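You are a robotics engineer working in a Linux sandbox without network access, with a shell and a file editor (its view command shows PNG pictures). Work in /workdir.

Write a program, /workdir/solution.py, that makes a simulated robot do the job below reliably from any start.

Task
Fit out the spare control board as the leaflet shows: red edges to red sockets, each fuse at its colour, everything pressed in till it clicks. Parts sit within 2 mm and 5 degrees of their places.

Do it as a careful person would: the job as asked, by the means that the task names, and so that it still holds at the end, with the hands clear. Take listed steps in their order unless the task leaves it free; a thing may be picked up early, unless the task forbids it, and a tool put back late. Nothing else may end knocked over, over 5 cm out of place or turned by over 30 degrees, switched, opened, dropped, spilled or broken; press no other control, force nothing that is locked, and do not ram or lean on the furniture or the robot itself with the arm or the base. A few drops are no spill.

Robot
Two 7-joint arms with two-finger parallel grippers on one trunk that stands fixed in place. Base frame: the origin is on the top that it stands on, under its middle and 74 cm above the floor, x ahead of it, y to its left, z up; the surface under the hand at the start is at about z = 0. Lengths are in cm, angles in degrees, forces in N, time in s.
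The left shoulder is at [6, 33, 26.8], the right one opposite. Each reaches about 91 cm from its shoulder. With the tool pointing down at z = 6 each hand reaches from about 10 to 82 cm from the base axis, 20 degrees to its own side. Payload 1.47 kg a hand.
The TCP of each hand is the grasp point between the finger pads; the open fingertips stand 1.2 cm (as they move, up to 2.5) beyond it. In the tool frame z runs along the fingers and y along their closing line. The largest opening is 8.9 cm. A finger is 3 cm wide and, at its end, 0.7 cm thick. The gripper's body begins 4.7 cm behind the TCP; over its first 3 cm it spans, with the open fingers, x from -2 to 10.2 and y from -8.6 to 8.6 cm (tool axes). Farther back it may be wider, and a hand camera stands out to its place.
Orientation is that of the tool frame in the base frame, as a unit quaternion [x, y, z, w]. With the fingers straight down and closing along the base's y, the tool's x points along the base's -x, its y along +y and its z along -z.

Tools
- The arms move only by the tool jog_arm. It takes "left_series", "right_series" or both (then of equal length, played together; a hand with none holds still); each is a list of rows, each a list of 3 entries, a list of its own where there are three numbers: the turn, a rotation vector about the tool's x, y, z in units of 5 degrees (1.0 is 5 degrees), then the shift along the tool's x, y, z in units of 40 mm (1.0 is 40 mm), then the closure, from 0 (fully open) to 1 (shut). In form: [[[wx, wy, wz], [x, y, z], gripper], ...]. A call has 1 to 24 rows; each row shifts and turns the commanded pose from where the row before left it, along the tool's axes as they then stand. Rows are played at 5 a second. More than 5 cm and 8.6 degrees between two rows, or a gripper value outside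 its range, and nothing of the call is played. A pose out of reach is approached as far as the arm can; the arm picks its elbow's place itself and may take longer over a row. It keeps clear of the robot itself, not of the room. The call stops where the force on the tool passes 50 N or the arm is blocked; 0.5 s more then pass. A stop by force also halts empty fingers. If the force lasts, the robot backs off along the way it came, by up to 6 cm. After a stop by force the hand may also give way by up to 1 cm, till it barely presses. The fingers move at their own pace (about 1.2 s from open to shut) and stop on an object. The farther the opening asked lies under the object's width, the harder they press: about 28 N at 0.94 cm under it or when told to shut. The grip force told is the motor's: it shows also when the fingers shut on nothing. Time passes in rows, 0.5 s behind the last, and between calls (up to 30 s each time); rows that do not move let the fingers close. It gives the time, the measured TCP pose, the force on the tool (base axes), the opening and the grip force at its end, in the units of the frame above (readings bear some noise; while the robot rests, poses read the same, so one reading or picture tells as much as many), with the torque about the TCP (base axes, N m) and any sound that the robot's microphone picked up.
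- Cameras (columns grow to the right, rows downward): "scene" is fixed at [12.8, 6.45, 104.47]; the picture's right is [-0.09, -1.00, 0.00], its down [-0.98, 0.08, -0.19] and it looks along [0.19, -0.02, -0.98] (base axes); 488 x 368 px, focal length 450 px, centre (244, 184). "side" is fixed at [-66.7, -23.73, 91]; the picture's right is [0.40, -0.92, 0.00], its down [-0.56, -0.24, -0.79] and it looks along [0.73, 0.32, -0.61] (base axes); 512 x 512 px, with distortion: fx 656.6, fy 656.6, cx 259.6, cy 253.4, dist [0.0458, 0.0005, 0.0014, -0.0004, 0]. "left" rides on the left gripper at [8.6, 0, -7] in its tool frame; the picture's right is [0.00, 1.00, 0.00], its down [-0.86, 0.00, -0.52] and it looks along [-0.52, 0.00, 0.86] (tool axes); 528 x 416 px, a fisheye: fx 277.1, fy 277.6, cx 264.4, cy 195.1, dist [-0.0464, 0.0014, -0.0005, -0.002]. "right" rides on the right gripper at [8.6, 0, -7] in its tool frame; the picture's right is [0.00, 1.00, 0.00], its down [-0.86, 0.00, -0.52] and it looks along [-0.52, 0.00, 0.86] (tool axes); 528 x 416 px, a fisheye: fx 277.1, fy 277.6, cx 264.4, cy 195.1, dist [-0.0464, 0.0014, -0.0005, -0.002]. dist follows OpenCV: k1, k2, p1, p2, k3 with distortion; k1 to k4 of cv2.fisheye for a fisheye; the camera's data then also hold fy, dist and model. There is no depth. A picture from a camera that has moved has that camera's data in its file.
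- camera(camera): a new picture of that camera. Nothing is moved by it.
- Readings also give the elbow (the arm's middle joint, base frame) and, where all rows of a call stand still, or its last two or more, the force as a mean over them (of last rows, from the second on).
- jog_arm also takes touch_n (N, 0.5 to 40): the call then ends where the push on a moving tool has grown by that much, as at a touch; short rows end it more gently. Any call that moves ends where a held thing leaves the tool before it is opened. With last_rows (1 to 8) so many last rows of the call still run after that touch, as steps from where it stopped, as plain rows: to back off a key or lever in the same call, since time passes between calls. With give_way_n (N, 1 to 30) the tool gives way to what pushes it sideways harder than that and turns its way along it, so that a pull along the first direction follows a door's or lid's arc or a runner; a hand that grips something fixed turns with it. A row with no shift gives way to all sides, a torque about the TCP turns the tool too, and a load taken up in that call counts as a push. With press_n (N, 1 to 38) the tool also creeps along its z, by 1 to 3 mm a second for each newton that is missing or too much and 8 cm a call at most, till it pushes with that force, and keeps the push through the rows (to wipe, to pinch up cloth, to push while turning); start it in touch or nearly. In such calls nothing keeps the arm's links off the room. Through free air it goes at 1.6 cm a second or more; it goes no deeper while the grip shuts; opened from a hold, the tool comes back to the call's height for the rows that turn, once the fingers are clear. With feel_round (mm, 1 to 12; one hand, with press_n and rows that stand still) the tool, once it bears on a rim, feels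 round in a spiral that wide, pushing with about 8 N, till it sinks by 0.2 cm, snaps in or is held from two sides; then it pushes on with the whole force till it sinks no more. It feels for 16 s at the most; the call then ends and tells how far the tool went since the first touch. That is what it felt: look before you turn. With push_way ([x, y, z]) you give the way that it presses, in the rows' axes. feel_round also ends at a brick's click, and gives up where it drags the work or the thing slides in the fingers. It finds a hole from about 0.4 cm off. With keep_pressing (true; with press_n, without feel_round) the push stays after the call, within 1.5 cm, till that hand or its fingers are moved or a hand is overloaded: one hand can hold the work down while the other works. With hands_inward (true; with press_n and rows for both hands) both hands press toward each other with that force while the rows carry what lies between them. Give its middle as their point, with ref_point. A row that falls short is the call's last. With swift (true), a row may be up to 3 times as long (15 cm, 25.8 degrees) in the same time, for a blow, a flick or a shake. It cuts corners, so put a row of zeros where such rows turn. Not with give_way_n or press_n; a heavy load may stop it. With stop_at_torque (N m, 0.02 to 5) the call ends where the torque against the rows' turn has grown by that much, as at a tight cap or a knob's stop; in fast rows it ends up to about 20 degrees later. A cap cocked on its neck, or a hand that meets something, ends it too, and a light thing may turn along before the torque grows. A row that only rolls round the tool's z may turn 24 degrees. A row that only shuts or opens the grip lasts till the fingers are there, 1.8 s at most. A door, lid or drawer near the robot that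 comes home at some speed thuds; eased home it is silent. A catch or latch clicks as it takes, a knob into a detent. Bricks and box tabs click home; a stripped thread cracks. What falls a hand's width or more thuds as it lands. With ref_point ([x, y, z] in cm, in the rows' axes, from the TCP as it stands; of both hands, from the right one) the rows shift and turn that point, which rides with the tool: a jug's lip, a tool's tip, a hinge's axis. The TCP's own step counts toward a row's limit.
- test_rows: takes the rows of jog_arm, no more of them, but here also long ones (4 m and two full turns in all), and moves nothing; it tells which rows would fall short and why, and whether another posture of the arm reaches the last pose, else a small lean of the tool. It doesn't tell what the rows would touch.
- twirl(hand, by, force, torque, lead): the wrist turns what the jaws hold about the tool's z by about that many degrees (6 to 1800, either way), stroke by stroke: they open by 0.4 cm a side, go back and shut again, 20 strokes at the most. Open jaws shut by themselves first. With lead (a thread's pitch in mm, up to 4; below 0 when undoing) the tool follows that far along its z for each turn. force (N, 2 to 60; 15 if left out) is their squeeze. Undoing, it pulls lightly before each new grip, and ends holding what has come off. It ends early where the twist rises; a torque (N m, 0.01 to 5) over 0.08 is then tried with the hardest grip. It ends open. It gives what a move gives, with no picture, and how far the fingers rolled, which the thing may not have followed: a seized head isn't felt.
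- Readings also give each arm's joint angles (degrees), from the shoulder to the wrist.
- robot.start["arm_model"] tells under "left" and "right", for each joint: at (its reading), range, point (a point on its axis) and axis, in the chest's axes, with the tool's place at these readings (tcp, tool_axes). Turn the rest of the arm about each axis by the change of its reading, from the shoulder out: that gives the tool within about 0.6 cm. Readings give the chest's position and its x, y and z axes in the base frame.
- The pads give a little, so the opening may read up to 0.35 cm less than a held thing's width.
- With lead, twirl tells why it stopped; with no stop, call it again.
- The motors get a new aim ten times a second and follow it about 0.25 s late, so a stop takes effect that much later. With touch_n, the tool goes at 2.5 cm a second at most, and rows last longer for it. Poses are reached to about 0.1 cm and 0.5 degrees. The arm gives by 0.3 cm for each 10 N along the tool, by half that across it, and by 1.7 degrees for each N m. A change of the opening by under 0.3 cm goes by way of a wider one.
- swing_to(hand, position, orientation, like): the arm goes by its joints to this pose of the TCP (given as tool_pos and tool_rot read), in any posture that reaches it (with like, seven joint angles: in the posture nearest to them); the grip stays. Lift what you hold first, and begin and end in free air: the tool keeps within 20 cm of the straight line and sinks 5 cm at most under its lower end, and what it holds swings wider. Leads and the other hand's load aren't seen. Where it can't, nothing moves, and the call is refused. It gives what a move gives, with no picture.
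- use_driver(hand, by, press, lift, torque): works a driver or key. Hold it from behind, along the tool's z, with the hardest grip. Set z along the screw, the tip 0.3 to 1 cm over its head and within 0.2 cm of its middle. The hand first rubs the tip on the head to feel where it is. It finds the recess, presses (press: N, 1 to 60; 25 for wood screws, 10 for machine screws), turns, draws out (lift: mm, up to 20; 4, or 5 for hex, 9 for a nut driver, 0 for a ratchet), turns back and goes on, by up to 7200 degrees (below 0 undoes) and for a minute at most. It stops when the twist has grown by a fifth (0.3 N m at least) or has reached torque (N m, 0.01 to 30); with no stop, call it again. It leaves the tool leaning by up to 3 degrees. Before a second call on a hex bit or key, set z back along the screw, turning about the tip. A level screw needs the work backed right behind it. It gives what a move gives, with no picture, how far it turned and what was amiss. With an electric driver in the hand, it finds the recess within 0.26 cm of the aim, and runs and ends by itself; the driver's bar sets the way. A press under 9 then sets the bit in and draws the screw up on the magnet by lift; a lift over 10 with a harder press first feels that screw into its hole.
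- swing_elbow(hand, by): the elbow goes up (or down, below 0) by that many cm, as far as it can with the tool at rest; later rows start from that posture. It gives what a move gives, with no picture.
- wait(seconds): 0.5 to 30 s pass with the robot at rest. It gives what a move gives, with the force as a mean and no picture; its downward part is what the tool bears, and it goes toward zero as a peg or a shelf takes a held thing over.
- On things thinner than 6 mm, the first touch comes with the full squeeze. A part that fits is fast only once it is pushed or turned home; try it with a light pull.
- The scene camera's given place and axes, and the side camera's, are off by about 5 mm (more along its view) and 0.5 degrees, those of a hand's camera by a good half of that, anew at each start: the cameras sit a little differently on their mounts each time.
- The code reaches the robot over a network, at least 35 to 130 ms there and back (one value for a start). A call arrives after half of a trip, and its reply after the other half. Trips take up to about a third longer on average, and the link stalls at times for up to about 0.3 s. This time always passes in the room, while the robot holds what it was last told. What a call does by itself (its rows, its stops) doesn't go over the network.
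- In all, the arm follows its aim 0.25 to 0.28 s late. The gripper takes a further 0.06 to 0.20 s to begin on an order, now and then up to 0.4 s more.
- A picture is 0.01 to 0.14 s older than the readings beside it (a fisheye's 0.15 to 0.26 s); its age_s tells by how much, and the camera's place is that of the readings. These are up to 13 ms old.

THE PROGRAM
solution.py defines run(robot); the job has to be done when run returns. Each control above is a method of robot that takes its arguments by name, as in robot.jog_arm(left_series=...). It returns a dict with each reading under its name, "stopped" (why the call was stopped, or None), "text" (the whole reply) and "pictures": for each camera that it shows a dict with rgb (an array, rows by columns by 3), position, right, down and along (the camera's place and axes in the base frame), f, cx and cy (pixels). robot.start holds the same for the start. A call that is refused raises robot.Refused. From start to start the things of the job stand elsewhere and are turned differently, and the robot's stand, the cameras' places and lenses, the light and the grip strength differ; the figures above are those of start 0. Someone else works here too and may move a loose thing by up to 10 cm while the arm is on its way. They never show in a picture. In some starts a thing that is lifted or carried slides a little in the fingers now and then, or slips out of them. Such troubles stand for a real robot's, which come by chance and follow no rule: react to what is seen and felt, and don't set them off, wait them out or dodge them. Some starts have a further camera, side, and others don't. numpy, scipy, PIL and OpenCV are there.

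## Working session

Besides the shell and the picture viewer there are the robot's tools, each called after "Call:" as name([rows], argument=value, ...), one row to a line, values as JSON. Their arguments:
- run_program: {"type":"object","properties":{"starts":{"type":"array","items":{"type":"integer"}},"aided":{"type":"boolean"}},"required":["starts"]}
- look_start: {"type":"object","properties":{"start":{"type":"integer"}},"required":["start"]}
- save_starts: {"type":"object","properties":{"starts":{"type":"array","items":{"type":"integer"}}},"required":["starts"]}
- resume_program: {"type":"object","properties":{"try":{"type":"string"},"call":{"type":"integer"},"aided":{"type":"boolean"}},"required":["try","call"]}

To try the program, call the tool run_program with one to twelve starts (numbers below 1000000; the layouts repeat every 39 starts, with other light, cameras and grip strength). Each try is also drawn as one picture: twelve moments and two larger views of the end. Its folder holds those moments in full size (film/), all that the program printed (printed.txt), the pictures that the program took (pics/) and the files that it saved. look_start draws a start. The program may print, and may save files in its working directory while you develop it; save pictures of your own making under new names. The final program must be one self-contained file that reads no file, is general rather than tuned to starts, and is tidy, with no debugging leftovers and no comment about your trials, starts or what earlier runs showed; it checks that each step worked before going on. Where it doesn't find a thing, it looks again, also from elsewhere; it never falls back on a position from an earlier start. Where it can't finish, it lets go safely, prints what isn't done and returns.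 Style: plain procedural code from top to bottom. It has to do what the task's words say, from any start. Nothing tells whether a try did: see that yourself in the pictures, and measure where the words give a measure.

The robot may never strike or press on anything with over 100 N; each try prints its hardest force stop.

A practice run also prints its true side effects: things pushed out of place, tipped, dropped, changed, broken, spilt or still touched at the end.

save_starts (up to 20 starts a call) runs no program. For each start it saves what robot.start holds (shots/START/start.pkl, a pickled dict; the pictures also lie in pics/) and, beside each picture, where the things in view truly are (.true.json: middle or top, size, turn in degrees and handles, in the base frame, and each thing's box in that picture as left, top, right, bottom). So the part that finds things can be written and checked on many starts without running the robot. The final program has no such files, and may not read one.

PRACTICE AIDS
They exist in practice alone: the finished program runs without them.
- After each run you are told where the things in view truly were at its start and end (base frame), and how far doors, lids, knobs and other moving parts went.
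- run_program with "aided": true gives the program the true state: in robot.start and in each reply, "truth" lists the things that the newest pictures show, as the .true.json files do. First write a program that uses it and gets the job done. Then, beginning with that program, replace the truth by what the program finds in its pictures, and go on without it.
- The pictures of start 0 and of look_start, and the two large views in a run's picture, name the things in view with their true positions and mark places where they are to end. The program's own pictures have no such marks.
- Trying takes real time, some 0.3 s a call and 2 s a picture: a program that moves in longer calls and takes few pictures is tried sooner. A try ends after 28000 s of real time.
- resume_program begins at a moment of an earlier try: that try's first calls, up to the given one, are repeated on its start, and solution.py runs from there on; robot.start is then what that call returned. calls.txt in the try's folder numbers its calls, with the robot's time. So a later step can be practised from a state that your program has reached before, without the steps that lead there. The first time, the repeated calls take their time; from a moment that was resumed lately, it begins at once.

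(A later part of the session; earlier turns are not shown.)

```bash
cd /workdir && cat src/motion.py src/vision.py
```

```text
# ---------------------------------------------------------------- moving the hands

FULL_GAP = 8.9


def call(name, **arguments):
    reply = getattr(state["robot"], name)(**arguments)
    state["readings"].update(reply)
    state["tool"] = {hand: tool_pose(hand) for hand in HANDS}
    heard = str(reply.get("heard"))
    if "snap" in heard or "pop" in heard:
        state["clicked"] = heard.rfind("snap") > heard.rfind("pop")
    trace(name, arguments, reply)
    return reply


def tool_pose(hand):
    readings = state["readings"]
    return frame(Rotation.from_quat(readings[hand + "_tool_rot"]).as_matrix(), readings[hand + "_tool_pos"])


def rows_between(start, goal, closure, step):
    spin = rotation_vector(start[:3, :3].T @ goal[:3, :3])
    shift = goal[:3, 3] - start[:3, 3]
    count = max(1, int(np.ceil(max(np.linalg.norm(shift) / step, np.degrees(np.linalg.norm(spin)) / 6))))
    rows = []
    for i in range(count):
        rot = start[:3, :3] @ cv2.Rodrigues(spin * i / count)[0]
        rows.append([(np.degrees(spin) / count / 5).tolist(), (rot.T @ shift / count / 4).tolist(), closure])
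    return rows


def jog(hand, *goals, step=1.0, rest=0, **options):
    """Leads the tool straight through the goals, then stands still for some rows; gives the last reply."""
    rows, start, closure = [], state["tool"][hand], state["closure"][hand]
    for goal in goals:
        rows += rows_between(start, goal, closure, step)
        start = goal
    rows += [[[0, 0, 0], [0, 0, 0], closure]] * rest
    for i in range(0, len(rows), 24):
        reply = call("jog_arm", **{hand + "_series": rows[i:i + 24]}, **options)
        if reply["stopped"]:
            break
    return reply


def creep(hand, *goals, step=0.5, touch_n=6, rest=0):
    """A short, gentle move; with the tool set to give way it also ends closer to its goal."""
    return jog(hand, *goals, step=step, rest=rest, touch_n=touch_n, give_way_n=20)


def arrived(hand, goal):
    distance, angle = apart(state["tool"][hand], goal)
    return distance < 0.8 and angle < 3


def set_gap(hand, gap):
    state["closure"][hand] = float(np.clip(1 - gap / FULL_GAP, 0, 1))
    return jog(hand, rest=1)[hand + "_finger_gap"]


def swing(hand, posture, goal=None, depth=0):
    """One joint move to the posture; in halves where the tool would stray from the straight line, or the move is refused.

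    A short piece that is still refused is jogged.
    Gives "there", "refused", "stopped", or "astray" if the arm took another posture.
    """
    start = joints_of(hand)
    poses = tool_frames(hand, np.linspace(start, posture, 9))
    tips, goal = poses[:, :3, 3], poses[-1] if goal is None else goal
    stray = np.linalg.norm(tips - np.linspace(tips[0], tips[-1], 9), axis=1).max()
    if stray < 12 and tips[:, 2].min() > min(tips[0, 2], tips[-1, 2]) - 3:
        try:
            reply = call("swing_to", hand=hand, position=goal[:3, 3].tolist(), like=posture.tolist(),
                         orientation=Rotation.from_matrix(goal[:3, :3]).as_quat().tolist())
            if reply["stopped"] or not arrived(hand, goal):
                return "stopped"
            meant, taken = arm_balls(hand, [posture, joints_of(hand)])
            return "there" if np.linalg.norm(meant - taken, axis=1).max() < 5 else "astray"
        except state["robot"].Refused as refusal:
            trace("refused", posture, refusal)
    if depth == 4:
        stopped = jog(hand, goal, step=2, touch_n=8)["stopped"]
        return "there" if arrived(hand, goal) else "stopped" if stopped else "refused"
    outcome = swing(hand, (start + posture) / 2, None, depth + 1)
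    return swing(hand, posture, goal, depth + 1) if outcome == "there" else outcome


def travel(hand, goal, postures):
    """Brings the tool through free air to the goal, in the first of these postures that it can get to.

    A part is carried low and well over the bench where there is such a way.
    """
    over_bench = (state["board"] @ frame(None, [0, -4, 0]), np.array([47, 24, 26]))
    for zone in [None] if state["held"][hand] is None else [over_bench, None]:
        for posture in postures[:4]:
            outcome = "refused"
            for passing in plan_path(hand, joints_of(hand), posture, zone) or []:
                outcome = swing(hand, passing, goal if passing is posture else None)
                if outcome != "there":
                    break
            trace("travel", (hand, posture, zone), outcome)
            if outcome == "stopped":
                jog(hand, shifted(state["tool"][hand], 3 * UP), touch_n=10)
                return False
            if outcome != "refused" and arrived(hand, goal):
                return True
    return False


def choose_parking(hand):
    """A folded posture, turned as far from the work as the room allows."""
    arm, best, least = state["arms"][hand], None, np.inf
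    toward = state["board"][:3, 3] - arm["points"][0]
    facing = np.degrees(np.arctan2(toward[1], toward[0])) * arm["axes"][0, 2]
    work = [(state["board"] @ frame(None, [0, -2, 0]), np.array([36, 18, 60]))]
    for shoulder, elbow in ((-15, 125), (-25, 145), (-35, 130), (-42, 152)):
        for way in (-1, 1):
            for roll in (-90, 0, 90, 160):
                q = np.tile([0.0, shoulder, 0, elbow, 0, 180 - shoulder - elbow, roll], (36, 1))
                q[:, 0] = np.clip(facing + way * 5 * np.arange(36), *EASY_RANGE[0])
                gaps = clearances(hand, q, [[0, 0, 0, 4.0]])[:, 1:].min(1)
                balls = arm_balls(hand, q)
                room = np.minimum(box_distance(balls, work)[:, arm["links"] >= 4].mean(1), 20)
                room += np.minimum(np.linalg.norm((balls - state["board"][:3, 3])[..., :2], axis=-1).min(1), 30)
                costs = (np.arange(36) / 4 - room + 4 * np.maximum(4 - gaps, 0)
                         + 4 * np.maximum(2.5 - np.minimum.accumulate(gaps), 0))
                if costs.min() < least:
                    best, least = q[costs.argmin()], costs.min()
    return best


def park(hand):
    posture = state["parking"][hand]
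    pose = tool_frames(hand, posture)[0]
    return arrived(hand, pose) or travel(hand, pose, [posture] * 3)


def take_up(hand):
    """Makes this the working hand."""
    state["active"] = hand
    park(other_hand(hand))
# ---------------------------------------------------------------- fitting box models to pictures

FAR = np.float32(1e4)
FACE_NORMALS = np.repeat(np.eye(3), 2, 0) * np.tile([-1, 1], 3)[:, None]


def bounding_corners(model):
    lo, hi = model["bounds"]
    return lo + SIGNS * (hi - lo)


def middle_of(model):
    return sum(model["bounds"]) / 2


def blur(image, sigma):
    return cv2.GaussianBlur(image, (0, 0), sigma, borderType=cv2.BORDER_REPLICATE).reshape(image.shape)


def sample_rays(view, density):
    """Rays (3, rows, columns) through the whole picture; staggered, so that straight edges fall evenly."""
    cache = state.setdefault("rays", {})
    key = (view["name"], density)
    if key not in cache:
        v, u = np.indices((int(view["rgb"].shape[0] * density), int(view["rgb"].shape[1] * density)))
        pixels = np.dstack([u + (v * 0.618) % 1, v + (u * 0.618) % 1]) / density - 0.5
        cache[key] = np.ascontiguousarray(rays(view["lens"], pixels).transpose(2, 0, 1), np.float32)
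    return cache[key]


def window_round(view, points, pad):
    """The pixel box (left, top, right, bottom) that holds these points, or None if they are out of view."""
    local = apply(inverse(view["camera"]), points)
    pixels = project(view["lens"], np.vstack([local, (local + local[::-1][np.argsort(local[:, 0])]) / 2]))
    size = np.array(view["rgb"].shape[1::-1])
    lo = np.clip(np.floor((pixels.min(0) - pad) / 4) * 4, 0, size).astype(int)
    hi = np.clip(np.ceil((pixels.max(0) + pad) / 4) * 4, 0, size).astype(int)
    return (*lo, *hi) if (hi - lo).min() >= 12 and local[:, 2].max() > 1 else None


def cast(model, T, view, window, density):
    """Depth and box number for each ray of the window; also the rays and their origin in the model's frame."""
    left, top, right, bottom = (int(edge * density) for edge in window)
    camera = inverse(T) @ view["camera"]
    along = np.tensordot(camera[:3, :3].astype(np.float32), sample_rays(view, density)[:, top:bottom, left:right], 1)
    reciprocal = 1 / (along + np.float32(1e-12))
    local = apply(inverse(camera), model["corners"])
    pixels = (project(view["lens"], local) + 0.5) * density - [left, top]
    span = (pixels.max(1) - pixels.min(1)).max(1, keepdims=True)
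    pad = 1.5 + span * span / (1000 * density)
    size = [right - left, bottom - top]
    first = np.clip(pixels.min(1) - pad, 0, size).astype(int)
    last = np.clip(pixels.max(1) + pad + 1, 0, size).astype(int)
    lo = (model["lo"] - camera[:3, 3]).astype(np.float32)[..., None, None]
    hi = (model["hi"] - camera[:3, 3]).astype(np.float32)[..., None, None]
    depth = np.full(size[::-1], FAR)
    number = np.full(size[::-1], -1, np.int32)
    for i in np.flatnonzero((last > first).all(1) & (local[..., 2].max(1) > 0.5)):
        area = np.s_[first[i, 1]:last[i, 1], first[i, 0]:last[i, 0]]
        a, b = lo[i] * reciprocal[(slice(None),) + area], hi[i] * reciprocal[(slice(None),) + area]
        enter = np.minimum(a, b).max(0)
        hit = (enter < np.maximum(a, b).min(0)) & (enter < depth[area]) & (enter > 0)
        np.copyto(depth[area], enter, where=hit)
        number[area][hit] = i
    return depth, number, along, camera[:3, 3].astype(np.float32)


def make_patch(view, model, T, pad, screens=()):
    """The piece of a view round a model, with the (model, pose) pairs that may hide some of it."""
    window = window_round(view, apply(T, bounding_corners(model)), pad)
    if window is None:
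        return None
    return {"view": view, "window": window, "screens": list(screens) + view["fingers"], "layers": {}}


def patch_layer(patch, scale, density):
    """The patch's pixels at a scale, their weights, and the depth of what may hide the model."""
    if (scale, density) not in patch["layers"]:
        view, (left, top, right, bottom) = patch["view"], patch["window"]
        size = (int((right - left) * scale), int((bottom - top) * scale))
        image = cv2.resize(view["rgb"][top:bottom, left:right], size, interpolation=cv2.INTER_AREA)
        usable = cv2.resize(view["usable"][top:bottom, left:right], size, interpolation=cv2.INTER_AREA)
        depth = np.full((size[1] * density, size[0] * density), FAR)
        for model, T in patch["screens"]:
            depth = np.minimum(depth, cast(model, T, view, patch["window"], scale * density)[0])
        patch["layers"][scale, density] = image, usable, depth
    return patch["layers"][scale, density]


def colour_priors(model, T, groups, up):
    """Expected colour of each (material, face) group, and how firmly it is held: shade and gloss are loose."""
    albedo = model["colours"][groups // 6]
    facing = FACE_NORMALS[groups % 6] @ T[:3, :3].T @ up
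    expected = albedo * (0.74 + 0.26 * facing)[:, None]
    gloss = np.where(facing > 0.6, 0.5, 0.07) + 0.6 * (np.ptp(albedo, axis=1) < 0.1 * albedo.max(1)) * albedo[:, 0]
    spread = (0.4 ** 2 * albedo[:, :, None] * albedo[:, None, :] + (gloss ** 2)[:, None, None]
              + 0.06 ** 2 * np.eye(3))
    return expected, 0.06 ** 2 * np.linalg.inv(spread)


def compare(model, T, patch, level, slopes=True):
    """Draws the model into the patch in the best fitting colours and tells how well that matches.

    Gives the cost with and without the model, and the normal equations for a nudge about the model's origin.
    """
    scale, density, sigma, sharpen = level
    view = patch["view"]
    image, usable, screen = patch_layer(patch, scale, density)
    height, width = usable.shape
    depth, number, along, origin = cast(model, T, view, patch["window"], scale * density)
    hit = (number >= 0) & (depth < screen + 0.1)
    if hit.sum() < 6:
        return None
    shrink = lambda a: cv2.resize(a.astype(np.float32), (width, height), interpolation=cv2.INTER_AREA)
    hidden = cv2.dilate(shrink((number >= 0) & ~hit), np.ones((3, 3), np.uint8))
    mask = (usable * (hidden < 0.1))[..., None]
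    boxes, direction = number[hit], along[:, hit].T
    entry = (np.where(direction > 0, model["lo"][boxes], model["hi"][boxes]) - origin) / (direction + 1e-12)
    axis = entry.argmax(1)
    faces = 2 * axis + (direction[np.arange(len(axis)), axis] < 0)
    groups, members = np.unique(model["material"][boxes] * 6 + faces, return_inverse=True)
    count = len(groups)
    label = np.full(hit.shape, count)
    label[hit] = members
    rows, columns = np.nonzero(hit)
    cover = np.bincount(((rows // density) * width + columns // density) * count + members,
                        minlength=height * width * count).reshape(height, width, count)
    cover = cover.astype(np.float32) / density ** 2
    if "ground" in patch and not sharpen:
        behind = shrink(patch["ground"])
    else:
        outside = (cv2.dilate(shrink(number >= 0), np.ones((3, 3), np.uint8)) < 0.05) * usable + 1e-5
        outside = np.dstack([image * outside[..., None], outside]).astype(np.float32)
        behind = blur(outside, 2.0) + 0.02 * cv2.blur(outside, (21, 21))
        behind = behind[..., :3] / behind[..., 3:]

    def filtered(layers, own):
        layers = blur(blur(layers, own) * mask if own else layers * mask, sigma)
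        return (layers - sharpen * blur(layers, 2.0)).reshape(height * width, -1)

    lens_blur = 0.62 * scale
    empty = 1 - blur(cover.sum(2), lens_blur)[..., None]
    target, basis = filtered(image - empty * behind, 0), filtered(cover, lens_blur)
    expected, firmness = colour_priors(model, T, groups, view["up"])
    firmness = firmness * (0.5 * (basis ** 2).sum(0) + 0.02)[:, None, None]
    prior = np.zeros((count, 3, count, 3))
    prior[np.arange(count), :, np.arange(count), :] = firmness
    prior = prior.reshape(3 * count, 3 * count)
    tolerance = 0.22 * (1 - 0.65 * sharpen)
    weight = np.ones((height * width, 1), np.float32)
    for _ in range(2):
        system = np.kron(basis.T @ (basis * weight), np.eye(3)) + prior
        colours = np.linalg.solve(system, (basis.T @ (target * weight)).ravel() + prior @ expected.ravel())
        residual = target - basis @ colours.reshape(-1, 3).astype(np.float32)
        squared = (residual ** 2).sum(1, keepdims=True) / tolerance ** 2
        weight = 1 / np.sqrt(1 + squared)
    off = colours - expected.ravel()
    plain = 2 * np.sqrt(1 + (filtered(image - behind, 0) ** 2).sum(1) / tolerance ** 2) - 2
    misfit, odd_colours = 2 * np.sqrt(1 + squared[:, 0]) - 2, off @ prior @ off / tolerance ** 2
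    own = empty.ravel() < 0.97
    materials = (cover * mask).reshape(-1, count) @ np.eye(len(model["names"]), dtype=np.float32)[groups // 6]
    result = {"cost": float(misfit.sum() + odd_colours), "plain": float(plain.sum()), "contrast": float(plain[own].sum()),
              "gain": float((plain - misfit)[own].sum() - odd_colours), "area": float(materials.sum()),
              "tints": materials.T ** 2 @ np.c_[tint_of(image).reshape(-1, 2), np.ones(len(own))] / scale ** 2,
              "colours": colours.reshape(-1, 3), "groups": groups, "residual": residual, "cover": cover,
              "behind": behind, "weight": weight, "mask": mask}
    if not slopes:
        return result

    palette = np.vstack([colours.reshape(-1, 3), np.zeros(3)]).astype(np.float32)
    to_camera = inverse(view["camera"]) @ T
    change = np.zeros((height * width, 18), np.float32)
    for axis, (down, right) in enumerate(((0, 1), (1, 0))):
        rows, columns = np.nonzero(label[down:, right:] != label[:label.shape[0] - down, :label.shape[1] - right])
        pair = (rows, columns), (rows + down, columns + right)
        shades = [palette[label[at]] + (label[at] == count)[:, None] * behind[at[0] // density, at[1] // density]
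                  for at in pair]
        second = depth[pair[1]] < depth[pair[0]]
        at = rows + down * second, columns + right * second
        point = origin + along[:, at[0], at[1]].T * depth[at][:, None]
        local = apply(to_camera, point)
        moved = project(view["lens"], local[:, None] + 0.01 * np.vstack([np.zeros(3), view["camera"][:3, :3]]))
        flow = (moved[:, 1:, axis] - moved[:, :1, axis]) * (100 * scale)
        flow = np.hstack([flow, np.cross(point @ T[:3, :3].T, flow)])
        values = ((shades[0] - shades[1])[:, :, None] * flow[:, None, :] / (2 * density)).reshape(-1, 18)
        for at in pair:
            np.add.at(change, (at[0] // density) * width + at[1] // density, values.astype(np.float32))
    J = filtered(change.reshape(height, width, 18), lens_blur).reshape(-1, 3, 6)
    weighted = (J * weight[:, :, None]).reshape(-1, 6)
    coupling = (basis.T @ weighted.reshape(-1, 18)).reshape(3 * count, 6)
    result["H"] = (weighted.T @ J.reshape(-1, 6) - coupling.T @ np.linalg.solve(system, coupling)) / tolerance ** 2
    result["J"] = J
    result["g"] = weighted.T @ residual.ravel() / tolerance ** 2
    return result


# Levels of detail: picture scale, rays per pixel and side, extra blur, and how much of the smooth part is dropped.
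COARSE, ROUGH, MEDIUM, FINE = (0.25, 2, 1.6, 0.0), (0.5, 1, 1.3, 0.0), (0.5, 2, 0.7, 0.6), (1, 2, 0.6, 0.95)


def firmness_of(shift, degrees):
    """Information matrix for these standard deviations (one number or one per axis)."""
    return np.diag(1 / np.r_[np.broadcast_to(shift, 3), np.radians(np.broadcast_to(degrees, 3))] ** 2)


def in_axes(information, T):
    """An information matrix that was given in the axes of T, in the outer axes."""
    turned = np.kron(np.eye(2), T[:3, :3])
    return turned @ information @ turned.T


def refine(model, T, patches, levels, anchor=None):
    """Gauss-Newton on the pose. anchor is (pose, information): what is known beforehand.

    Gives the pose, the last comparison of each patch, and the information about the pose.
    """
    known, information = anchor or (T, np.zeros((6, 6)))
    results, H = [], np.zeros((6, 6))
    for level, rounds in levels:
        best, least, step = T, np.inf, np.zeros(6)
        for _ in range(rounds):
            trial = [r for r in (compare(model, T, patch, level) for patch in patches) if r]
            if not trial:
                return best, results, H
            off = difference(known, T)
            cost = sum(r["cost"] for r in trial) + off @ information @ off
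            if cost > 1.02 * least:
                step = 0.35 * step
            else:
                best, least, results, H = T, cost, trial, sum(r["H"] for r in trial)
                to_middle = np.eye(6)
                to_middle[:3, 3:] = np.cross(T[:3, :3] @ middle_of(model), np.eye(3))
                damping = to_middle.T @ firmness_of(0.8, 25) @ to_middle
                step = 1.3 * np.linalg.solve(H + information + damping, sum(r["g"] for r in trial) + information @ off)
            T = nudged(best, step)
            if step @ H @ step < 0.0003 * sum(r["plain"] for r in results):
                break
    return T, results, H
```

```bash
cd /workdir && cat src/views.py src/search.py
```

```text
TABLE_COLOUR = np.array([0.75, 0.6, 0.38])


def finger_tip(gap):
    """How far the fingertips stand beyond the TCP at this opening."""
    return np.sqrt(5.47 ** 2 - (gap / 2 - 0.9) ** 2) - 2.96


# Where the outline of the shut fingertips has its middle, as the hand's camera sees it.
SHUT_TIP = np.array([1.5, 0, finger_tip(0) - 0.14])


def finger_boxes(gap):
    tip, boxes = finger_tip(gap), []
    for side in (-1, 1):
        inner = side * gap / 2
        boxes += [("black", -1.6, 1.6, inner, inner + side * 0.62, tip - 4.0, tip),
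                  ("black", -0.8, 0.8, inner, inner + side * 1.3, tip - 5.0, tip - 0.7),
                  ("black", -1.7, 1.7, inner, inner + side * 2.6, tip - 8.0, tip - 4.0)]
    return boxes


def light_of(rgb, usable):
    """Colour and strength of the light, judged by the bench top."""
    pixels = rgb[::4, ::4][usable[::4, ::4] > 0]
    red, green, blue = (pixels + 0.01).T
    wood = (red > 0.25) & (green / red > 0.62) & (green / red < 0.95) & (blue / green > 0.42) & (blue / green < 0.76)
    if wood.sum() < 50:
        return np.ones(3)
    bright = pixels[wood][red[wood] >= np.median(red[wood])]
    return np.median(bright, 0) / TABLE_COLOUR


def robot_balls(camera):
    """Balls that cover the robot, without the wrist and hand that carry this camera."""
    balls = [TRUNK_BALLS]
    for hand in HANDS:
        arm = state["arms"][hand]
        moving = np.c_[arm_balls(hand, joints_of(hand))[0], arm["radii"]]
        balls += [arm["column"], moving[arm["links"] < (5 if hand == camera else 7)]]
    return np.vstack(balls)


def make_view(name, picture):
    rgb = picture["rgb"].astype(np.float32) / 255
    view = {"name": name, "lens": lens_of(picture), "rgb": rgb, "nominal": camera_frame(picture), "up": UP,
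            "fingers": [], "usable": np.ones(rgb.shape[:2], np.float32)}
    view["camera"] = view["nominal"] @ state["mount"].get(name, np.eye(4))
    if name in HANDS:
        view["tool"] = view["nominal"] @ inverse(state["camera_in_tool"][name])
        view["gap"] = state["readings"][name + "_finger_gap"]
        view["fingers"] = [(make_model(finger_boxes(view["gap"])), view["tool"])]
        along = sample_rays(view, 1)
        view["usable"] = ((along[2] > 0.52) & (along[1] < 0.62 * along[2])).astype(np.float32)
    view["rgb"] = (rgb / light_of(rgb, view["usable"])).astype(np.float32)
    view["tint"] = tint_of(blur(view["rgb"], 0.7))
    view["robot"] = robot_balls(name)
    return view


def look(hand, settle=0.7):
    time.sleep(settle)
    picture = state["robot"].camera(camera=hand)["pictures"][hand]
    view = make_view(hand, picture)
    state["tool"][hand] = view["tool"]
    trace("picture", picture, view)
    return view


def fit(model, T, views, levels, anchor=None, screens=(), pad=10):
    patches = [patch for patch in (make_patch(view, model, T, pad, screens) for view in views) if patch]
    return refine(model, T, patches, levels, anchor)


def calibrate():
    """Solves for the board's pose and the cameras' mounts from all sightings of the board and of the fingertips."""
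    for _ in range(3):
        H, g = np.zeros((18, 18)), np.zeros(18)
        H[:6, :6] = firmness_of([5, 5, 0.04], [0.1, 0.1, 10])
        flat = frame(turn("z", heading(state["board"])), state["board"][:3, 3] * [1, 1, 0])
        g[:6] = H[:6, :6] @ difference(flat, state["board"])
        for i, hand in enumerate(HANDS):
            own = np.s_[6 + 6 * i:12 + 6 * i]
            H[own, own] = firmness_of(0.25, 0.4)
            g[own] = H[own, own] @ difference(np.eye(4), state["mount"][hand])
            for nominal, seen, information in state["sightings"][hand]:
                camera = nominal @ state["mount"][hand]
                lever = np.cross(np.eye(3), state["board"][:3, 3] - camera[:3, 3])
                J = np.zeros((6, 18))
                J[:, :6] = np.eye(6)
                J[:, own] = -np.block([[np.eye(3), -lever], [np.zeros((3, 3)), np.eye(3)]]) @ np.kron(np.eye(2), camera[:3, :3])
                H += J.T @ information @ J
                g += J.T @ information @ difference(camera @ seen, state["board"])
            if hand in state["fingertips"]:
                ray = state["fingertips"][hand]
                tip = apply(inverse(state["camera_in_tool"][hand] @ state["mount"][hand]), SHUT_TIP)
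                J = (np.eye(3) - np.outer(ray, ray)) @ np.hstack([np.eye(3), -np.cross(np.eye(3), tip)]) / 0.025
                H[own, own] += J.T @ J
                g[own] += J.T @ tip / 0.025
        step = np.linalg.solve(H, g)
        state["board"] = nudged(state["board"], step[:6])
        for i, hand in enumerate(HANDS):
            state["mount"][hand] = state["mount"][hand] @ nudged(np.eye(4), step[6 + 6 * i:12 + 6 * i])


def sight_board(view, levels):
    """Notes where the view shows the board, and how surely."""
    view["camera"] = view["nominal"] @ state["mount"][view["name"]]
    T, _, H = fit(MODELS["board"], state["board"], [view], levels, (state["board"], firmness_of(0.3, 1.5)))
    ray = T[:3, 3] - view["camera"][:3, 3]
    distance = np.linalg.norm(ray)
    spread = (np.linalg.inv(H * 0.08 + firmness_of(5, 20))
              + np.linalg.inv(firmness_of(0.001 * distance, np.array([0.0125, 0.0125, 0.004]) * distance)))
    spread[:3, :3] += np.outer(ray, ray) * (0.0004 * distance) ** 2
    state["sightings"][view["name"]].append((view["nominal"], inverse(view["camera"]) @ T, np.linalg.inv(spread)))


def sight_fingertips(hand, views):
    """Notes in which direction the hand's camera sees the shut fingertips: they stay dark while all else changes."""
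    views = [view for view in views if view["name"] == hand and view["gap"] < 0.2]
    if len(views) < 3:
        return
    to_camera, step = inverse(state["camera_in_tool"][hand] @ state["mount"][hand]), 0.02
    ys, zs = np.arange(-2, 2, step), np.arange(-2, 1.5, step)
    points = grid([SHUT_TIP[0]], ys, finger_tip(0) + zs)[0].swapaxes(0, 1)
    pixels = project(views[0]["lens"], apply(to_camera, points)).astype(np.float32)
    image = np.percentile([cv2.remap(view["rgb"].sum(2), pixels, None, cv2.INTER_LINEAR) for view in views], 70, axis=0)
    black, bright = np.percentile(image, [8, 80])
    dark = np.clip((0.7 * bright + 0.3 * black - image) / (0.4 * (bright - black) + 1e-6), 0, 1)
    across = dark[(zs > -0.9) & (zs < -0.5)].mean(0)
    middle = across @ ys / (across.sum() + 1e-6)
    if 1.1 < across.sum() * step < 1.35 and abs(middle) < 0.6:
        end = dark[(zs > -0.6) & (zs < 0.4)][:, np.abs(np.abs(ys - middle) - 0.33) < 0.15].sum(0).mean() * step - 0.6
        state["fingertips"][hand] = unit(apply(to_camera, [SHUT_TIP[0], middle, finger_tip(0) + end]))


# ---------------------------------------------------------------- finding the board, the leaflet and the holders

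def tint_of(rgb):
    """Warm-cold and green-purple shares of a colour; shadows leave them as they are."""
    red, green, blue = np.moveaxis(np.log(rgb + 0.04), -1, 0)
    return np.stack([red - blue, 2.5 * (green - (red + blue) / 2)], -1).astype(np.float32)


BENCH_TINT, GREY_TINT, PAPER_TINT = tint_of(TABLE_COLOUR), np.float32([0.08, 0]), np.float32([0.28, 0.05])
PANEL = frame(turn("x", 55), [0, -9.65, 0])


def near_tint(view, tint, spread):
    return np.exp(-(((view["tint"] - tint) / spread) ** 2).sum(-1) ** 2).astype(np.float32)


def open_view(view):
    """1 where the robot's own parts leave the view free."""
    if "open" not in view:
        height, width = view["usable"].shape
        along = sample_rays(view, 0.5)
        hidden = np.zeros(along.shape[1:], bool)
        for model, T in view["fingers"]:
            hidden |= cast(model, T, view, (0, 0, width, height), 0.5)[1] >= 0
        for centre, radius in zip(apply(inverse(view["camera"]), view["robot"][:, :3]), view["robot"][:, 3]):
            if centre @ centre > (radius + 1) ** 2:
                hidden |= np.tensordot(centre.astype(np.float32), along, 1) > np.sqrt(centre @ centre - radius ** 2)
        hidden = cv2.dilate(hidden.astype(np.uint8), np.ones((5, 5), np.uint8))
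        view["open"] = view["usable"] * (1 - cv2.resize(hidden, (width, height)))
    return view["open"]


def sampled(view, image, points):
    """The image's values where the view shows these points (rows, columns, 3), else 0."""
    local = apply(inverse(view["camera"]), points)
    pixels = np.where(local[..., 2:] > 1, project(view["lens"], local), -9).astype(np.float32)
    return cv2.remap(np.asarray(image, np.float32), pixels, None, cv2.INTER_LINEAR)


def grid(*axes):
    return np.stack(np.meshgrid(*axes, indexing="ij"), -1)


def find_plates(views, height, zones, evidence, count):
    """The likeliest poses, up to a half turn, of a plate made of nested rectangles (half sizes, outermost first).

    evidence gives, for a view, a picture with one layer for each zone.
    """
    cell = 0.7
    points = grid(np.arange(-25, 90, cell), np.arange(-70, 80, cell), [height])[:, :, 0]
    layers, seen = 0, 0.3
    for view in views:
        toward = view["camera"][:3, 3] - points
        weight = np.maximum(toward[..., 2], 0) * (40 / np.linalg.norm(toward, axis=-1)) ** 3 / 40
        layers = layers + sampled(view, evidence(view) * open_view(view)[..., None], points) * weight[..., None]
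        seen = seen + sampled(view, open_view(view), points) * weight
    layers = (layers / seen[..., None]).astype(np.float32)
    offsets = grid(*[np.arange(-20, 21) * cell] * 2)
    yaws, scores = np.arange(0, 180, 5), []
    for yaw in yaws:
        inside = [(np.abs(offsets @ turn("z", yaw)[:2, :2]) < zone).all(-1) for zone in zones] + [False]
        scores.append(sum(cv2.filter2D(layers[..., i], -1, np.float32(inside[i] & ~np.bool_(inside[i + 1])))
                          for i in range(len(zones))) / inside[0].sum())
    scores, found = np.array(scores), []
    for _ in range(count):
        k, i, j = np.unravel_index(scores.argmax(), scores.shape)
        found.append((frame(turn("z", yaws[k]), points[i, j] * [1, 1, 0]), scores[k, i, j]))
        scores[:, np.linalg.norm(points - points[i, j], axis=-1) < 10] = -1
    return found


def fit_flat(model, T, views, screens=()):
    """Fits a thing that lies flat on the bench; gives its pose and the share of the contrast that it explains."""
    levels = [(ROUGH, 5), (MEDIUM, 3)]
    T, results, _ = fit(model, T, views, levels, (T, firmness_of([3, 3, 0.01], [0.02, 0.02, 10])), screens)
    return T, 1 - sum(r["cost"] for r in results) / sum(r["plain"] for r in results) if results else 0


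def best_views(views, T, count):
    """Those views that show the surroundings of this pose largest."""
    points = apply(T, grid([-7, 0, 7], [-4, 0, 4], [1.0])[:, :, 0])
    sizes = [sampled(view, open_view(view), points).mean() ** 2 * (view["camera"][2, 3] * view["lens"]["f"][0] ** 2)
             / np.linalg.norm(view["camera"][:3, 3] - T[:3, 3]) ** 3 for view in views]
    return [views[i] for i in np.argsort(sizes)[::-1][:count] if sizes[i] > 0.2 * max(sizes)]


def board_evidence(view):
    bench, grey = near_tint(view, BENCH_TINT, 0.2), near_tint(view, GREY_TINT, 0.2)
    green = np.clip((view["tint"][..., 1] - view["tint"][..., 0]) * 3, 0, 1)
    return np.dstack([(bench - green) / 2, grey - bench, 2 * green - bench])


def find_board(views):
    (T, score), = find_plates(views, 1.3, [(11.5, 8), (10, 6.6), (8.2, 5.2)], board_evidence, 1)
    if score < 0.15:
        return None
    views = best_views(views, T, 2)
    fits = sorted((fit_flat(MODELS["board"], T @ frame(turn("z", yaw)), views) for yaw in (0, 180)), key=lambda f: -f[1])
    trace("board", score, fits)
    return fits[0][0] if fits[0][1] > max(0.2, fits[1][1] + 0.04) else None


def find_leaflet(views):
    """Shifts and turns the leaflet's slanting panel, behind the board, till it covers paper and no bench."""
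    spots = grid(np.arange(-22.5, 23, 1.0), [-1.5, -0.5, 0.5, 1.5, 4, 7, 10, 13, 16], [0.0]).reshape(-1, 3)
    inside = (np.abs(spots[:, 0]) < 21) & (spots[:, 1] > 0)
    spots = np.where(spots[:, 1:2] > 0, apply(PANEL, spots), spots + PANEL[:3, 3])
    layers = [(near_tint(view, PAPER_TINT, 0.17) - near_tint(view, BENCH_TINT, 0.2)) * open_view(view) for view in views]
    T = state["board"] @ frame(None, [0, 31, 0])
    for step, count in ((2.0, 6), (0.6, 3), (0.2, 2)):
        steps = grid(*[np.arange(-count, count + 1) * step] * 3).reshape(-1, 3)
        poses = np.array([T @ frame(turn("z", 2 * yaw), [x, y, 0]) for x, y, yaw in steps])
        points = spots @ poses[:, :3, :3].transpose(0, 2, 1) + poses[:, None, :3, 3]
        paper = sum(sampled(view, blur(layer, 1 + step), points) for view, layer in zip(views, layers))
        T = poses[np.argmax(paper @ np.where(inside, 0.5, -1))]
    return T


def holder_evidence(view):
    bench, grey = near_tint(view, BENCH_TINT, 0.2), near_tint(view, GREY_TINT, 0.14)
    return np.dstack([(bench - grey) / 2, 2 * grey - 1 - bench])


def find_holders(views):
    holders = []
    for T, score in find_plates(views, 0.5, [(10, 7), (8.5, 5.5)], holder_evidence, 2):
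        if score > 0.15:
            near = best_views(views, T, 2)
            fits = [(kind, *fit_flat(MODELS[kind], T @ frame(turn("z", yaw)), near))
                    for kind in ("driver holder", "module holder") for yaw in (0, 180)]
            trace("holder", score, fits)
            kind, pose, _ = max(fits, key=lambda f: f[2])
            holders.append({"kind": kind, "pose": pose})
    return holders
```

```bash
cd /workdir && cat src/parts.py src/grasp.py
```

```text
# ---------------------------------------------------------------- finding and recognising the parts

KEY_COLOURS = {"axis driver": "blue", "extruder driver": "gold", "red fuse": "red", "blue fuse": "sky",
               "yellow fuse": "yellow", "terminal block": "green", "radio module": "red", "host module": "purple",
               "fan bridge": "orange"}
HUES = sorted(set(KEY_COLOURS.values()))
CELL = 0.4
LEAFLET_PANEL = make_model([("paper", -21.3, 21.3, -0.3, 33, -0.6, 0.1)])


def radius_of(kind):
    return np.linalg.norm(np.subtract(*MODELS[kind]["bounds"])) / 2


def centre_of(part):
    return apply(part["pose"], middle_of(MODELS[part["kind"]]))


def scenery(without=()):
    """(model, pose) of the board, the holders and the parts that are known and not in a hand."""
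    things = [thing for thing in state["holders"] + state["parts"] if not any(thing is other for other in without)]
    return [(MODELS["board"], state["board"])] + [(MODELS[thing["kind"]], thing["pose"]) for thing in things]


def study(view):
    """Marks in the view what neither the bench nor a known thing explains: in all, then by hue.

    Also notes which pixels can be judged, and how the view would look without the strange things.
    """
    height, width = view["usable"].shape
    albedo, depth = np.tile(np.float32(TABLE_COLOUR), (height, width, 1)), np.full((height, width), FAR)
    large = np.zeros((height, width), np.uint8)
    for model, T in scenery():
        window = window_round(view, apply(T, bounding_corners(model)), 12)
        if window is not None:
            area = np.s_[window[1]:window[3], window[0]:window[2]]
            reach, number = cast(model, T, view, window, 1)[:2]
            nearer = reach < depth[area]
            large[area] |= nearer & (model is MODELS["fan bridge"] or model is MODELS["host module"])
            depth[area][nearer], albedo[area][nearer] = reach[nearer], model["colours"][model["material"][number[nearer]]]
    on_thing = (depth < FAR)[..., None]
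    vivid = 1.22 * tint_of(albedo) + on_thing * GREY_TINT
    dull = np.where(on_thing, GREY_TINT, 0.95 * BENCH_TINT)
    kernel = cv2.getStructuringElement(cv2.MORPH_ELLIPSE, (2 * int(2.5 + 25 / view["camera"][2, 3]) + 1,) * 2)
    excess = np.zeros((height, width), np.float32)
    for angle in np.arange(12) * np.pi / 6:
        way = np.float32([np.cos(angle), np.sin(angle)])
        excess = np.maximum(excess, view["tint"] @ way - cv2.dilate(np.maximum(vivid @ way, dull @ way), kernel))
    strange = np.clip((excess - 0.12 - 0.15 * (np.linalg.norm(vivid - dull, axis=-1) > 0.3)) / 0.15, 0, 1).astype(np.float32)
    strange *= 1 - cv2.dilate(large, np.ones((3, 3), np.uint8))
    colour = view["tint"] - GREY_TINT
    strength = np.linalg.norm(colour, axis=-1) + 1e-6
    layers = [strange]
    for hue in HUES:
        match = colour @ np.float32(unit(tint_of(np.array(COLOURS[hue])))) / strength
        layers.append(strange * np.clip((match - 0.88) / 0.07, 0, 1) * np.clip((strength - 0.3) / 0.3, 0, 1))
    panel = cast(LEAFLET_PANEL, state["leaflet"] @ PANEL, view, (0, 0, width, height), 0.5)[1] >= 0
    panel = cv2.resize(cv2.dilate(panel.astype(np.uint8), np.ones((3, 3), np.uint8)), (width, height))
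    view["strange"], view["judged"] = np.dstack(layers), open_view(view) * (1 - panel)
    plain = (1 - strange) * view["judged"] + 1e-4
    light, dark = (cv2.blur(image.sum(2) * plain, (81, 81)) for image in (view["rgb"], albedo))
    shade = np.clip(view["rgb"].sum(2) / albedo.sum(2) * dark / light, 0.6, 1.15)
    view["ground"] = albedo * (light / dark * (shade + strange * (1 - shade)))[..., None]


def support_height(points):
    """Height of the bench, a holder's plate or the board under these points."""
    height = np.zeros(points.shape[:-1])
    plates = [(holder["pose"], (8.5, 5.5), PLATE_TOP) for holder in state["holders"]]
    for T, half, top in plates + [(state["board"], (10, 6.6), PLATE_TOP), (state["board"], (8.2, 5.2), PCB_TOP)]:
        height[(np.abs(apply(inverse(T), points)[..., :2]) < half).all(-1)] = top
    return height


def clear_map():
    """Starts a new map of the bench, in the board's axes, of the things that are not yet recognised."""
    points = apply(state["board"], grid(np.arange(-56, 54, CELL), np.arange(-35, 39, CELL), [0.0])[:, :, 0])
    inside = (np.abs(apply(inverse(state["leaflet"]), points)[..., :2]) > (21.5, 10)).any(-1)
    for centre in [np.zeros(3)] + [state["arms"][hand]["points"][0] for hand in HANDS]:
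        inside &= np.linalg.norm((points - centre)[..., :2], axis=-1) > 6.6
    points[..., 2] = support_height(points) + 0.7
    state["map"] = {"points": points, "inside": inside, "weight": np.zeros(inside.shape),
                    "layers": np.zeros(inside.shape + (1 + len(HUES),), np.float32)}


def update_map(views):
    chart = state["map"]
    total, weights = 0, 0
    for view in views:
        study(view)
        toward = view["camera"][:3, 3] - chart["points"]
        distance = np.linalg.norm(toward, axis=-1)
        weight = sampled(view, view["judged"], chart["points"]) * (toward[..., 2] / distance) ** 3 * (30 / distance) ** 2
        weight *= chart["inside"] * (toward[..., 2] > 0.42 * distance)
        seen = np.dstack([sampled(view, layer, chart["points"]) for layer in cv2.split(view["strange"])])
        total, weights = total + seen * weight[..., None], weights + weight
    kept = np.where(weights > 0, 0.4 * np.minimum(chart["weight"], 1.0), chart["weight"])
    chart["layers"] = np.float32((total + chart["layers"] * kept[..., None]) / (weights + kept + 1e-9)[..., None])
    chart["weight"] = weights + kept


def map_peaks(layer, sigma, least):
    """Points (n, 3) and heights of the layer's peaks, after smoothing by sigma (cm); highest first."""
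    smooth = blur(np.ascontiguousarray(layer), sigma / CELL)
    size = 2 * int(1 + 1.5 * sigma / CELL) + 1
    peaks = (smooth >= cv2.dilate(smooth, np.ones((size, size), np.uint8))) & (smooth > least)
    order = np.argsort(-smooth[peaks])
    return state["map"]["points"][peaks][order], smooth[peaks][order]


def hue_layer(layers, kind):
    return layers[..., 1 + HUES.index(KEY_COLOURS[kind])]


def strange_middle(views, kind, near):
    """The point near this one round which all the views show most of something of this kind."""
    size = radius_of(kind)
    step = size / 6
    steps = np.arange(-12, 13) * step
    points = grid(near[0] + steps, near[1] + steps, np.arange(0, 5.5, step))
    flat, filled = points.reshape(len(steps), -1, 3), 1.0
    for view in views:
        unlike = np.clip(np.abs(view["rgb"] - view["ground"]).sum(2) / view["ground"].sum(2) * 4 - 0.5, 0, 1)
        image = 0.7 * np.maximum(view["strange"][..., 0], unlike) + 0.3 * hue_layer(view["strange"], kind)
        image = np.where(view["judged"] > 0, image, 0.3)
        filled = np.minimum(filled, sampled(view, image, flat))
    filled = gaussian_filter(filled.reshape(points.shape[:3]), 2.8, mode="constant")
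    filled *= np.exp(-((points - near)[..., :2] ** 2).sum(-1) / (2 * (1.3 * size) ** 2))
    return points.reshape(-1, 3)[filled.argmax()]


def tilting(way, onto):
    """The shortest turn that takes one direction onto another."""
    axis = np.cross(way, onto)
    angle = np.degrees(np.arctan2(np.linalg.norm(axis), np.dot(way, onto)))
    return turn(axis if np.linalg.norm(axis) > 1e-6 else "y", angle)


def trial_turns():
    """Orientations that cover all the ways a part may lie, up to a half turn about its own upright."""
    ups = [(0, 0, 1), (0, 0, -1), (1, 0, 0), (0, 1, 0), (1, 0, 1), (0, 1, 1), (1, 0, -1), (0, 1, -1), (1, 1, 0), (1, -1, 0)]
    return [turn("z", yaw) @ tilting(unit(up), UP) for up in ups for yaw in range(0, 360 if any(up[:2]) else 180, 36)]


def share_of(results):
    """How much of the contrast, where the model lies, the model explains."""
    return sum(r["gain"] for r in results) / (sum(r["contrast"] for r in results) + 1e-9)


def seen_tint(model, results, material):
    """Mean tint of the pixels where the model has this material, and how many they are."""
    if material not in model["names"] or not results:
        return np.zeros(2), 0
    *total, area = sum(r["tints"][model["names"].index(material)] for r in results)
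    return np.array(total) / (area + 1e-9) - GREY_TINT, area


def hue_agreement(kind, results):
    """From 0 to 1, how well the part shows its key colour; near 0.5 where little of that is in view."""
    (seen, area), expected = seen_tint(MODELS[kind], results, KEY_COLOURS[kind]), tint_of(np.array(COLOURS[KEY_COLOURS[kind]]))
    along = seen @ unit(expected)
    agreement = (along - np.linalg.norm(seen - along * unit(expected))) / (0.25 * np.linalg.norm(expected))
    doubt = 0.1 * sum(r["tints"][:, 2].sum() for r in results) + 1
    return (np.clip(agreement, 0, 1) * area + doubt / 2) / (area + doubt)


def redness(kind, results):
    """From 0 to 1, how red the part is where its red edge should be."""
    seen, area = seen_tint(MODELS[kind], results, "red")
    return (np.clip(seen @ unit(tint_of(np.array(COLOURS["red"]))), 0, 1) * area + 4) / (area + 10)


def total_cost(kind, T, patches, level):
    model = MODELS[kind]
    results = [compare(model, T, patch, level, False) for patch in patches]
    if not all(results):
        return np.inf
    corners = apply(T, model["centres"][:, None] + (2 * SIGNS - 1) * model["halves"][:, None])
    sunk = 2 * max(0, (support_height(corners) - corners[..., 2]).max() - 0.3)
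    odd = 0.3 * (1 - hue_agreement(kind, results)) + 0.6 * (level in (MEDIUM, FINE)) * (1 - redness(kind, results))
    return sum(r["cost"] for r in results) * (1 + sunk + odd)


HALF_TURN = frame(turn("z", 180))


def recognise(views, near, kind):
    """The pose in which a part of this kind best fits the strange thing near this point."""
    model, middle, reach = MODELS[kind], strange_middle(views, kind, near), 0.9 * radius_of(kind)
    room = make_model([("black", *[-reach, reach] * 3)])
    patches = [patch for patch in (make_patch(view, room, frame(None, middle), 4, scenery()) for view in views) if patch]
    for patch in patches:
        left, top, right, bottom = patch["window"]
        patch["ground"] = patch["view"]["ground"][top:bottom, left:right]
    first = COARSE if reach > 2.5 else ROUGH
    trials = [frame(rot, middle - rot @ middle_of(model)) for rot in trial_turns()]
    for level, rounds, keep in ((first, 0, 45), (first, 2, 16), (first, 5, 6), (ROUGH, 3, 3), (MEDIUM, 4, 3), (FINE, 4, 1)):
        if level == MEDIUM:
            trials += [T @ HALF_TURN for T in trials]
        trials = [refine(model, T, patches, [(level, rounds)])[0] for T in trials]
        costs = [total_cost(kind, T, patches, level) for T in trials]
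        ranked, trials = [trials[i] for i in np.argsort(costs)], []
        trace("ranked", level, (ranked, np.sort(costs)))
        for T in ranked:
            if len(trials) < keep and all(apart(T, other)[1] > 10 for other in trials):
                trials.append(T)
    return trials[0]


def judge(kind, T, views, screens):
    """How well a part in this pose explains the views; lead tells how much redder its red edge is than the other."""
    model = MODELS[kind]
    patches = [patch for patch in (make_patch(view, model, T, 8, screens) for view in views) if patch]
    medium, own, turned = ([r for r in (compare(model, pose, patch, level, False) for patch in patches) if r]
                           for pose, level in ((T, MEDIUM), (T, FINE), (T @ HALF_TURN, FINE)))
    verdict = {"share": share_of(medium), "fine": share_of(own), "hue": hue_agreement(kind, own), "gain": sum(r["gain"] for r in medium),
               "lead": redness(kind, own) - redness(kind, turned)}
    verdict["good"] = verdict["share"] > 0.5 and verdict["fine"] > 0.2 and verdict["lead"] > -0.1
    return verdict
# ---------------------------------------------------------------- choosing grasps


def opening_for(width, tight=False):
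    """How wide the fingers stand to pass something this wide; tight is for leaving a part in its seat."""
    return width + min(0.45 if tight else 0.8, width)


def solids_near(things, point, reach, grow=0.0):
    """Axes, centres and half sizes of those solids of (model, pose) pairs that come this near the point."""
    axes = np.concatenate([np.broadcast_to(T[:3, :3], (len(model["halves"]), 3, 3)) for model, T in things])
    centres = np.concatenate([apply(T, model["centres"]) for model, T in things])
    halves = np.concatenate([model["halves"] for model, _ in things]) + [grow, grow, 0]
    outside = np.abs(((point - centres)[:, None] @ axes)[:, 0]) - halves
    near = np.linalg.norm(np.maximum(outside, 0), axis=1) < reach
    return axes[near], centres[near], halves[near]


def separation(poses, model, solids):
    """Gaps (poses, solids) between a model in these poses and each solid; below 0 where they overlap."""
    axes, centres, halves = (np.float32(array) for array in solids)
    poses = np.float32(poses)
    own = axes.transpose(0, 2, 1) @ poses[:, None, :3, :3]
    offsets = (centres - poses[:, None, :3, 3]) @ poses[:, :3, :3]
    straight = np.broadcast_to(np.eye(3, dtype=np.float32), own.shape)
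    crossed = np.cross(straight[:, :, :, None], own[:, :, None]).reshape(*own.shape[:2], 9, 3)
    lengths = np.linalg.norm(crossed, axis=-1, keepdims=True)
    ways = np.concatenate([straight, own, np.where(lengths > 0.01, crossed / (lengths + 1e-9), straight[:, :, :1])], 2)
    reach = (np.abs(ways @ own.swapaxes(2, 3)) * halves[:, None]).sum(-1, keepdims=True)
    between = (ways * offsets[:, :, None]).sum(-1, keepdims=True) - np.tensordot(ways, np.float32(model["centres"]), (3, 1))
    return (np.abs(between) - np.tensordot(np.abs(ways), np.float32(model["halves"]), (3, 1)) - reach).max(2).min(-1)


def risk_of(gaps):
    return (2 * np.exp(-np.maximum(gaps, 0) / 0.07) + 30 * np.maximum(-gaps, 0)).sum(-1)


def finger_sweep(width, tight=False):
    """The room that the fingers take as they shut on something this wide, or open from it."""
    tip, inner, outer = finger_tip(width), width / 2, opening_for(width, tight) / 2
    return make_model([("black", -half, half, side * inner, side * (outer + thick), tip - 4.5, tip - back)
                       for side in (-1, 1) for half, thick, back in ((1.5, 0.62, 0), (0.8, 1.3, 0.7))])


def grips_of(kind):
    for width, depth, bottom, top, axes in GRIPS[kind]:
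        half = np.array([width, depth, top - bottom]) / 2
        for axis in map("xyz".index, axes):
            yield {"centre": (bottom + top) / 2 * UP, "half": half, "axis": axis, "width": 2 * half[axis]}


def grip_frames(grip, samples):
    """Tool frames in the part's frame for rows of (angle about the closing line, sideways shift, depth)."""
    closing, first, second = np.roll(np.eye(3), -grip["axis"], 0)
    angle = np.radians(samples[:, :1])
    along = np.cos(angle) * first + np.sin(angle) * second
    across = np.cross(closing, along)
    tools = np.tile(np.eye(4), (len(samples), 1, 1))
    tools[:, :3, 0], tools[:, :3, 1], tools[:, :3, 2] = across, closing, along
    tools[:, :3, 3] = grip["centre"] + across * samples[:, 1:2] + along * (samples[:, 2:3] - finger_tip(grip["width"]))
    return tools


def hold_cost(grip, tools, pressing):
    """Low where the pads cover much of the grip's faces and, for pressing the part in, lie near its upright.

    Also gives the bite: how far the faces reach in between the pads.
    """
    half, axis = grip["half"], grip["axis"]
    steps = [np.linspace(-1, 1, int(np.clip(half[i] * 16, 3, 40))) if i != axis else [0] for i in range(3)]
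    face = grip["centre"] + grid(*steps).reshape(-1, 3) * half
    local = (face - tools[:, None, :3, 3]) @ tools[:, :3, :3]
    behind = finger_tip(grip["width"]) - local[..., 2]
    inside = np.minimum(1.5 - np.abs(local[..., 0]), np.minimum(behind, 2.6 - behind))
    bite = inside.max(1)
    weights = np.clip(inside / 0.15, 0, 1) + 1e-9
    weights /= weights.sum(1, keepdims=True)
    middle = weights @ face
    spread = np.sqrt((weights * ((face - middle[:, None]) ** 2).sum(-1)).sum(1))
    lever = np.linalg.norm(middle[:, :2], axis=1)
    cost = 1.5 * np.exp(-np.maximum(bite - 0.15, 0) / 0.12) + 80 * np.maximum(0.15 - bite, 0)
    cost += 0.2 / (np.maximum(bite, 0) + 0.3) + 0.1 / (spread + 0.05)
    cost += pressing * (np.minimum(0.6 * (lever / (spread + 0.3)) ** 2, 4) + 0.5 * max(0, half[axis] / half[1 - axis] - 1.5))
    return cost, bite


def lean_cost(tools):
    lean = np.degrees(np.arccos(np.clip(-tools[:, 2, 2], -1, 1)))
    return (lean / 60) ** 2 + (np.maximum(lean - 61, 0) / 3) ** 2 + 3 * tools[:, 2, 1] ** 2


def find_grasps(kind, places, zone=(-20, 20), pressing=False):
    """Grasps that fit the part in all these places, each a pose and the solids round it; best first.

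    zone gives the heights, on the part, between which the fingers have to stay. With pressing, the last place is the seat.
    """
    model, grasps, random = MODELS[kind], [], state["random"]
    for grip in grips_of(kind):
        axis, fingers = grip["axis"], finger_sweep(grip["width"])
        sweeps = [fingers] * (len(places) - 1) + [finger_sweep(grip["width"], pressing)]
        wider = np.abs(model["centres"] - grip["centre"])[:, axis] + model["halves"][:, axis] > grip["half"][axis] + 0.03
        centres = np.vstack([model["centres"][wider], (zone[0] - 20) * UP, (zone[1] + 20) * UP])
        own = np.tile(np.eye(3), (len(centres), 1, 1)), centres, np.vstack([model["halves"][wider], np.full((2, 3), 20)])
        angles = np.arange(0, 360, 10.0)[:, None]
        tools = grip_frames(grip, angles * [1, 0, 0])
        angles = angles[np.max([lean_cost(pose @ tools) for pose, _ in places], 0) < 12]
        if not len(angles) or (axis == 2 and (pressing or zone[1] < 20)) or (axis == 1 and pressing and kind in ON_PIN_ROWS):
            continue
        best = angles * [1, 0, 0]
        for spread in (1, 0.5, 0.25, 0.12, 0.06, 0.03):
            samples = best[:, None] + random.normal(0, spread * np.array([12, 1.2, 0.8]), (len(best), 32, 3))
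            samples[:, 0] = best
            samples[..., 0] = np.clip(samples[..., 0], angles - 5, angles + 5)
            samples = samples.reshape(-1, 3)
            tools = grip_frames(grip, samples)
            costs, bites = hold_cost(grip, tools, pressing)
            costs += risk_of(separation(tools, fingers, own))
            for (pose, solids), sweep in zip(places, sweeps):
                costs += lean_cost(pose @ tools) + risk_of(separation(pose @ tools, sweep, solids))
            rows = np.arange(len(best)) * 32 + costs.reshape(-1, 32).argmin(1)
            best = samples[rows]
        grasps += [dict(grip, cost=costs[row], bite=bites[row], tool=tools[row] @ flip)
                   for row in rows for flip in (np.eye(4), HALF_TURN) if costs[row] < 12]
    return sorted(grasps, key=lambda grasp: grasp["cost"])[:72]
```

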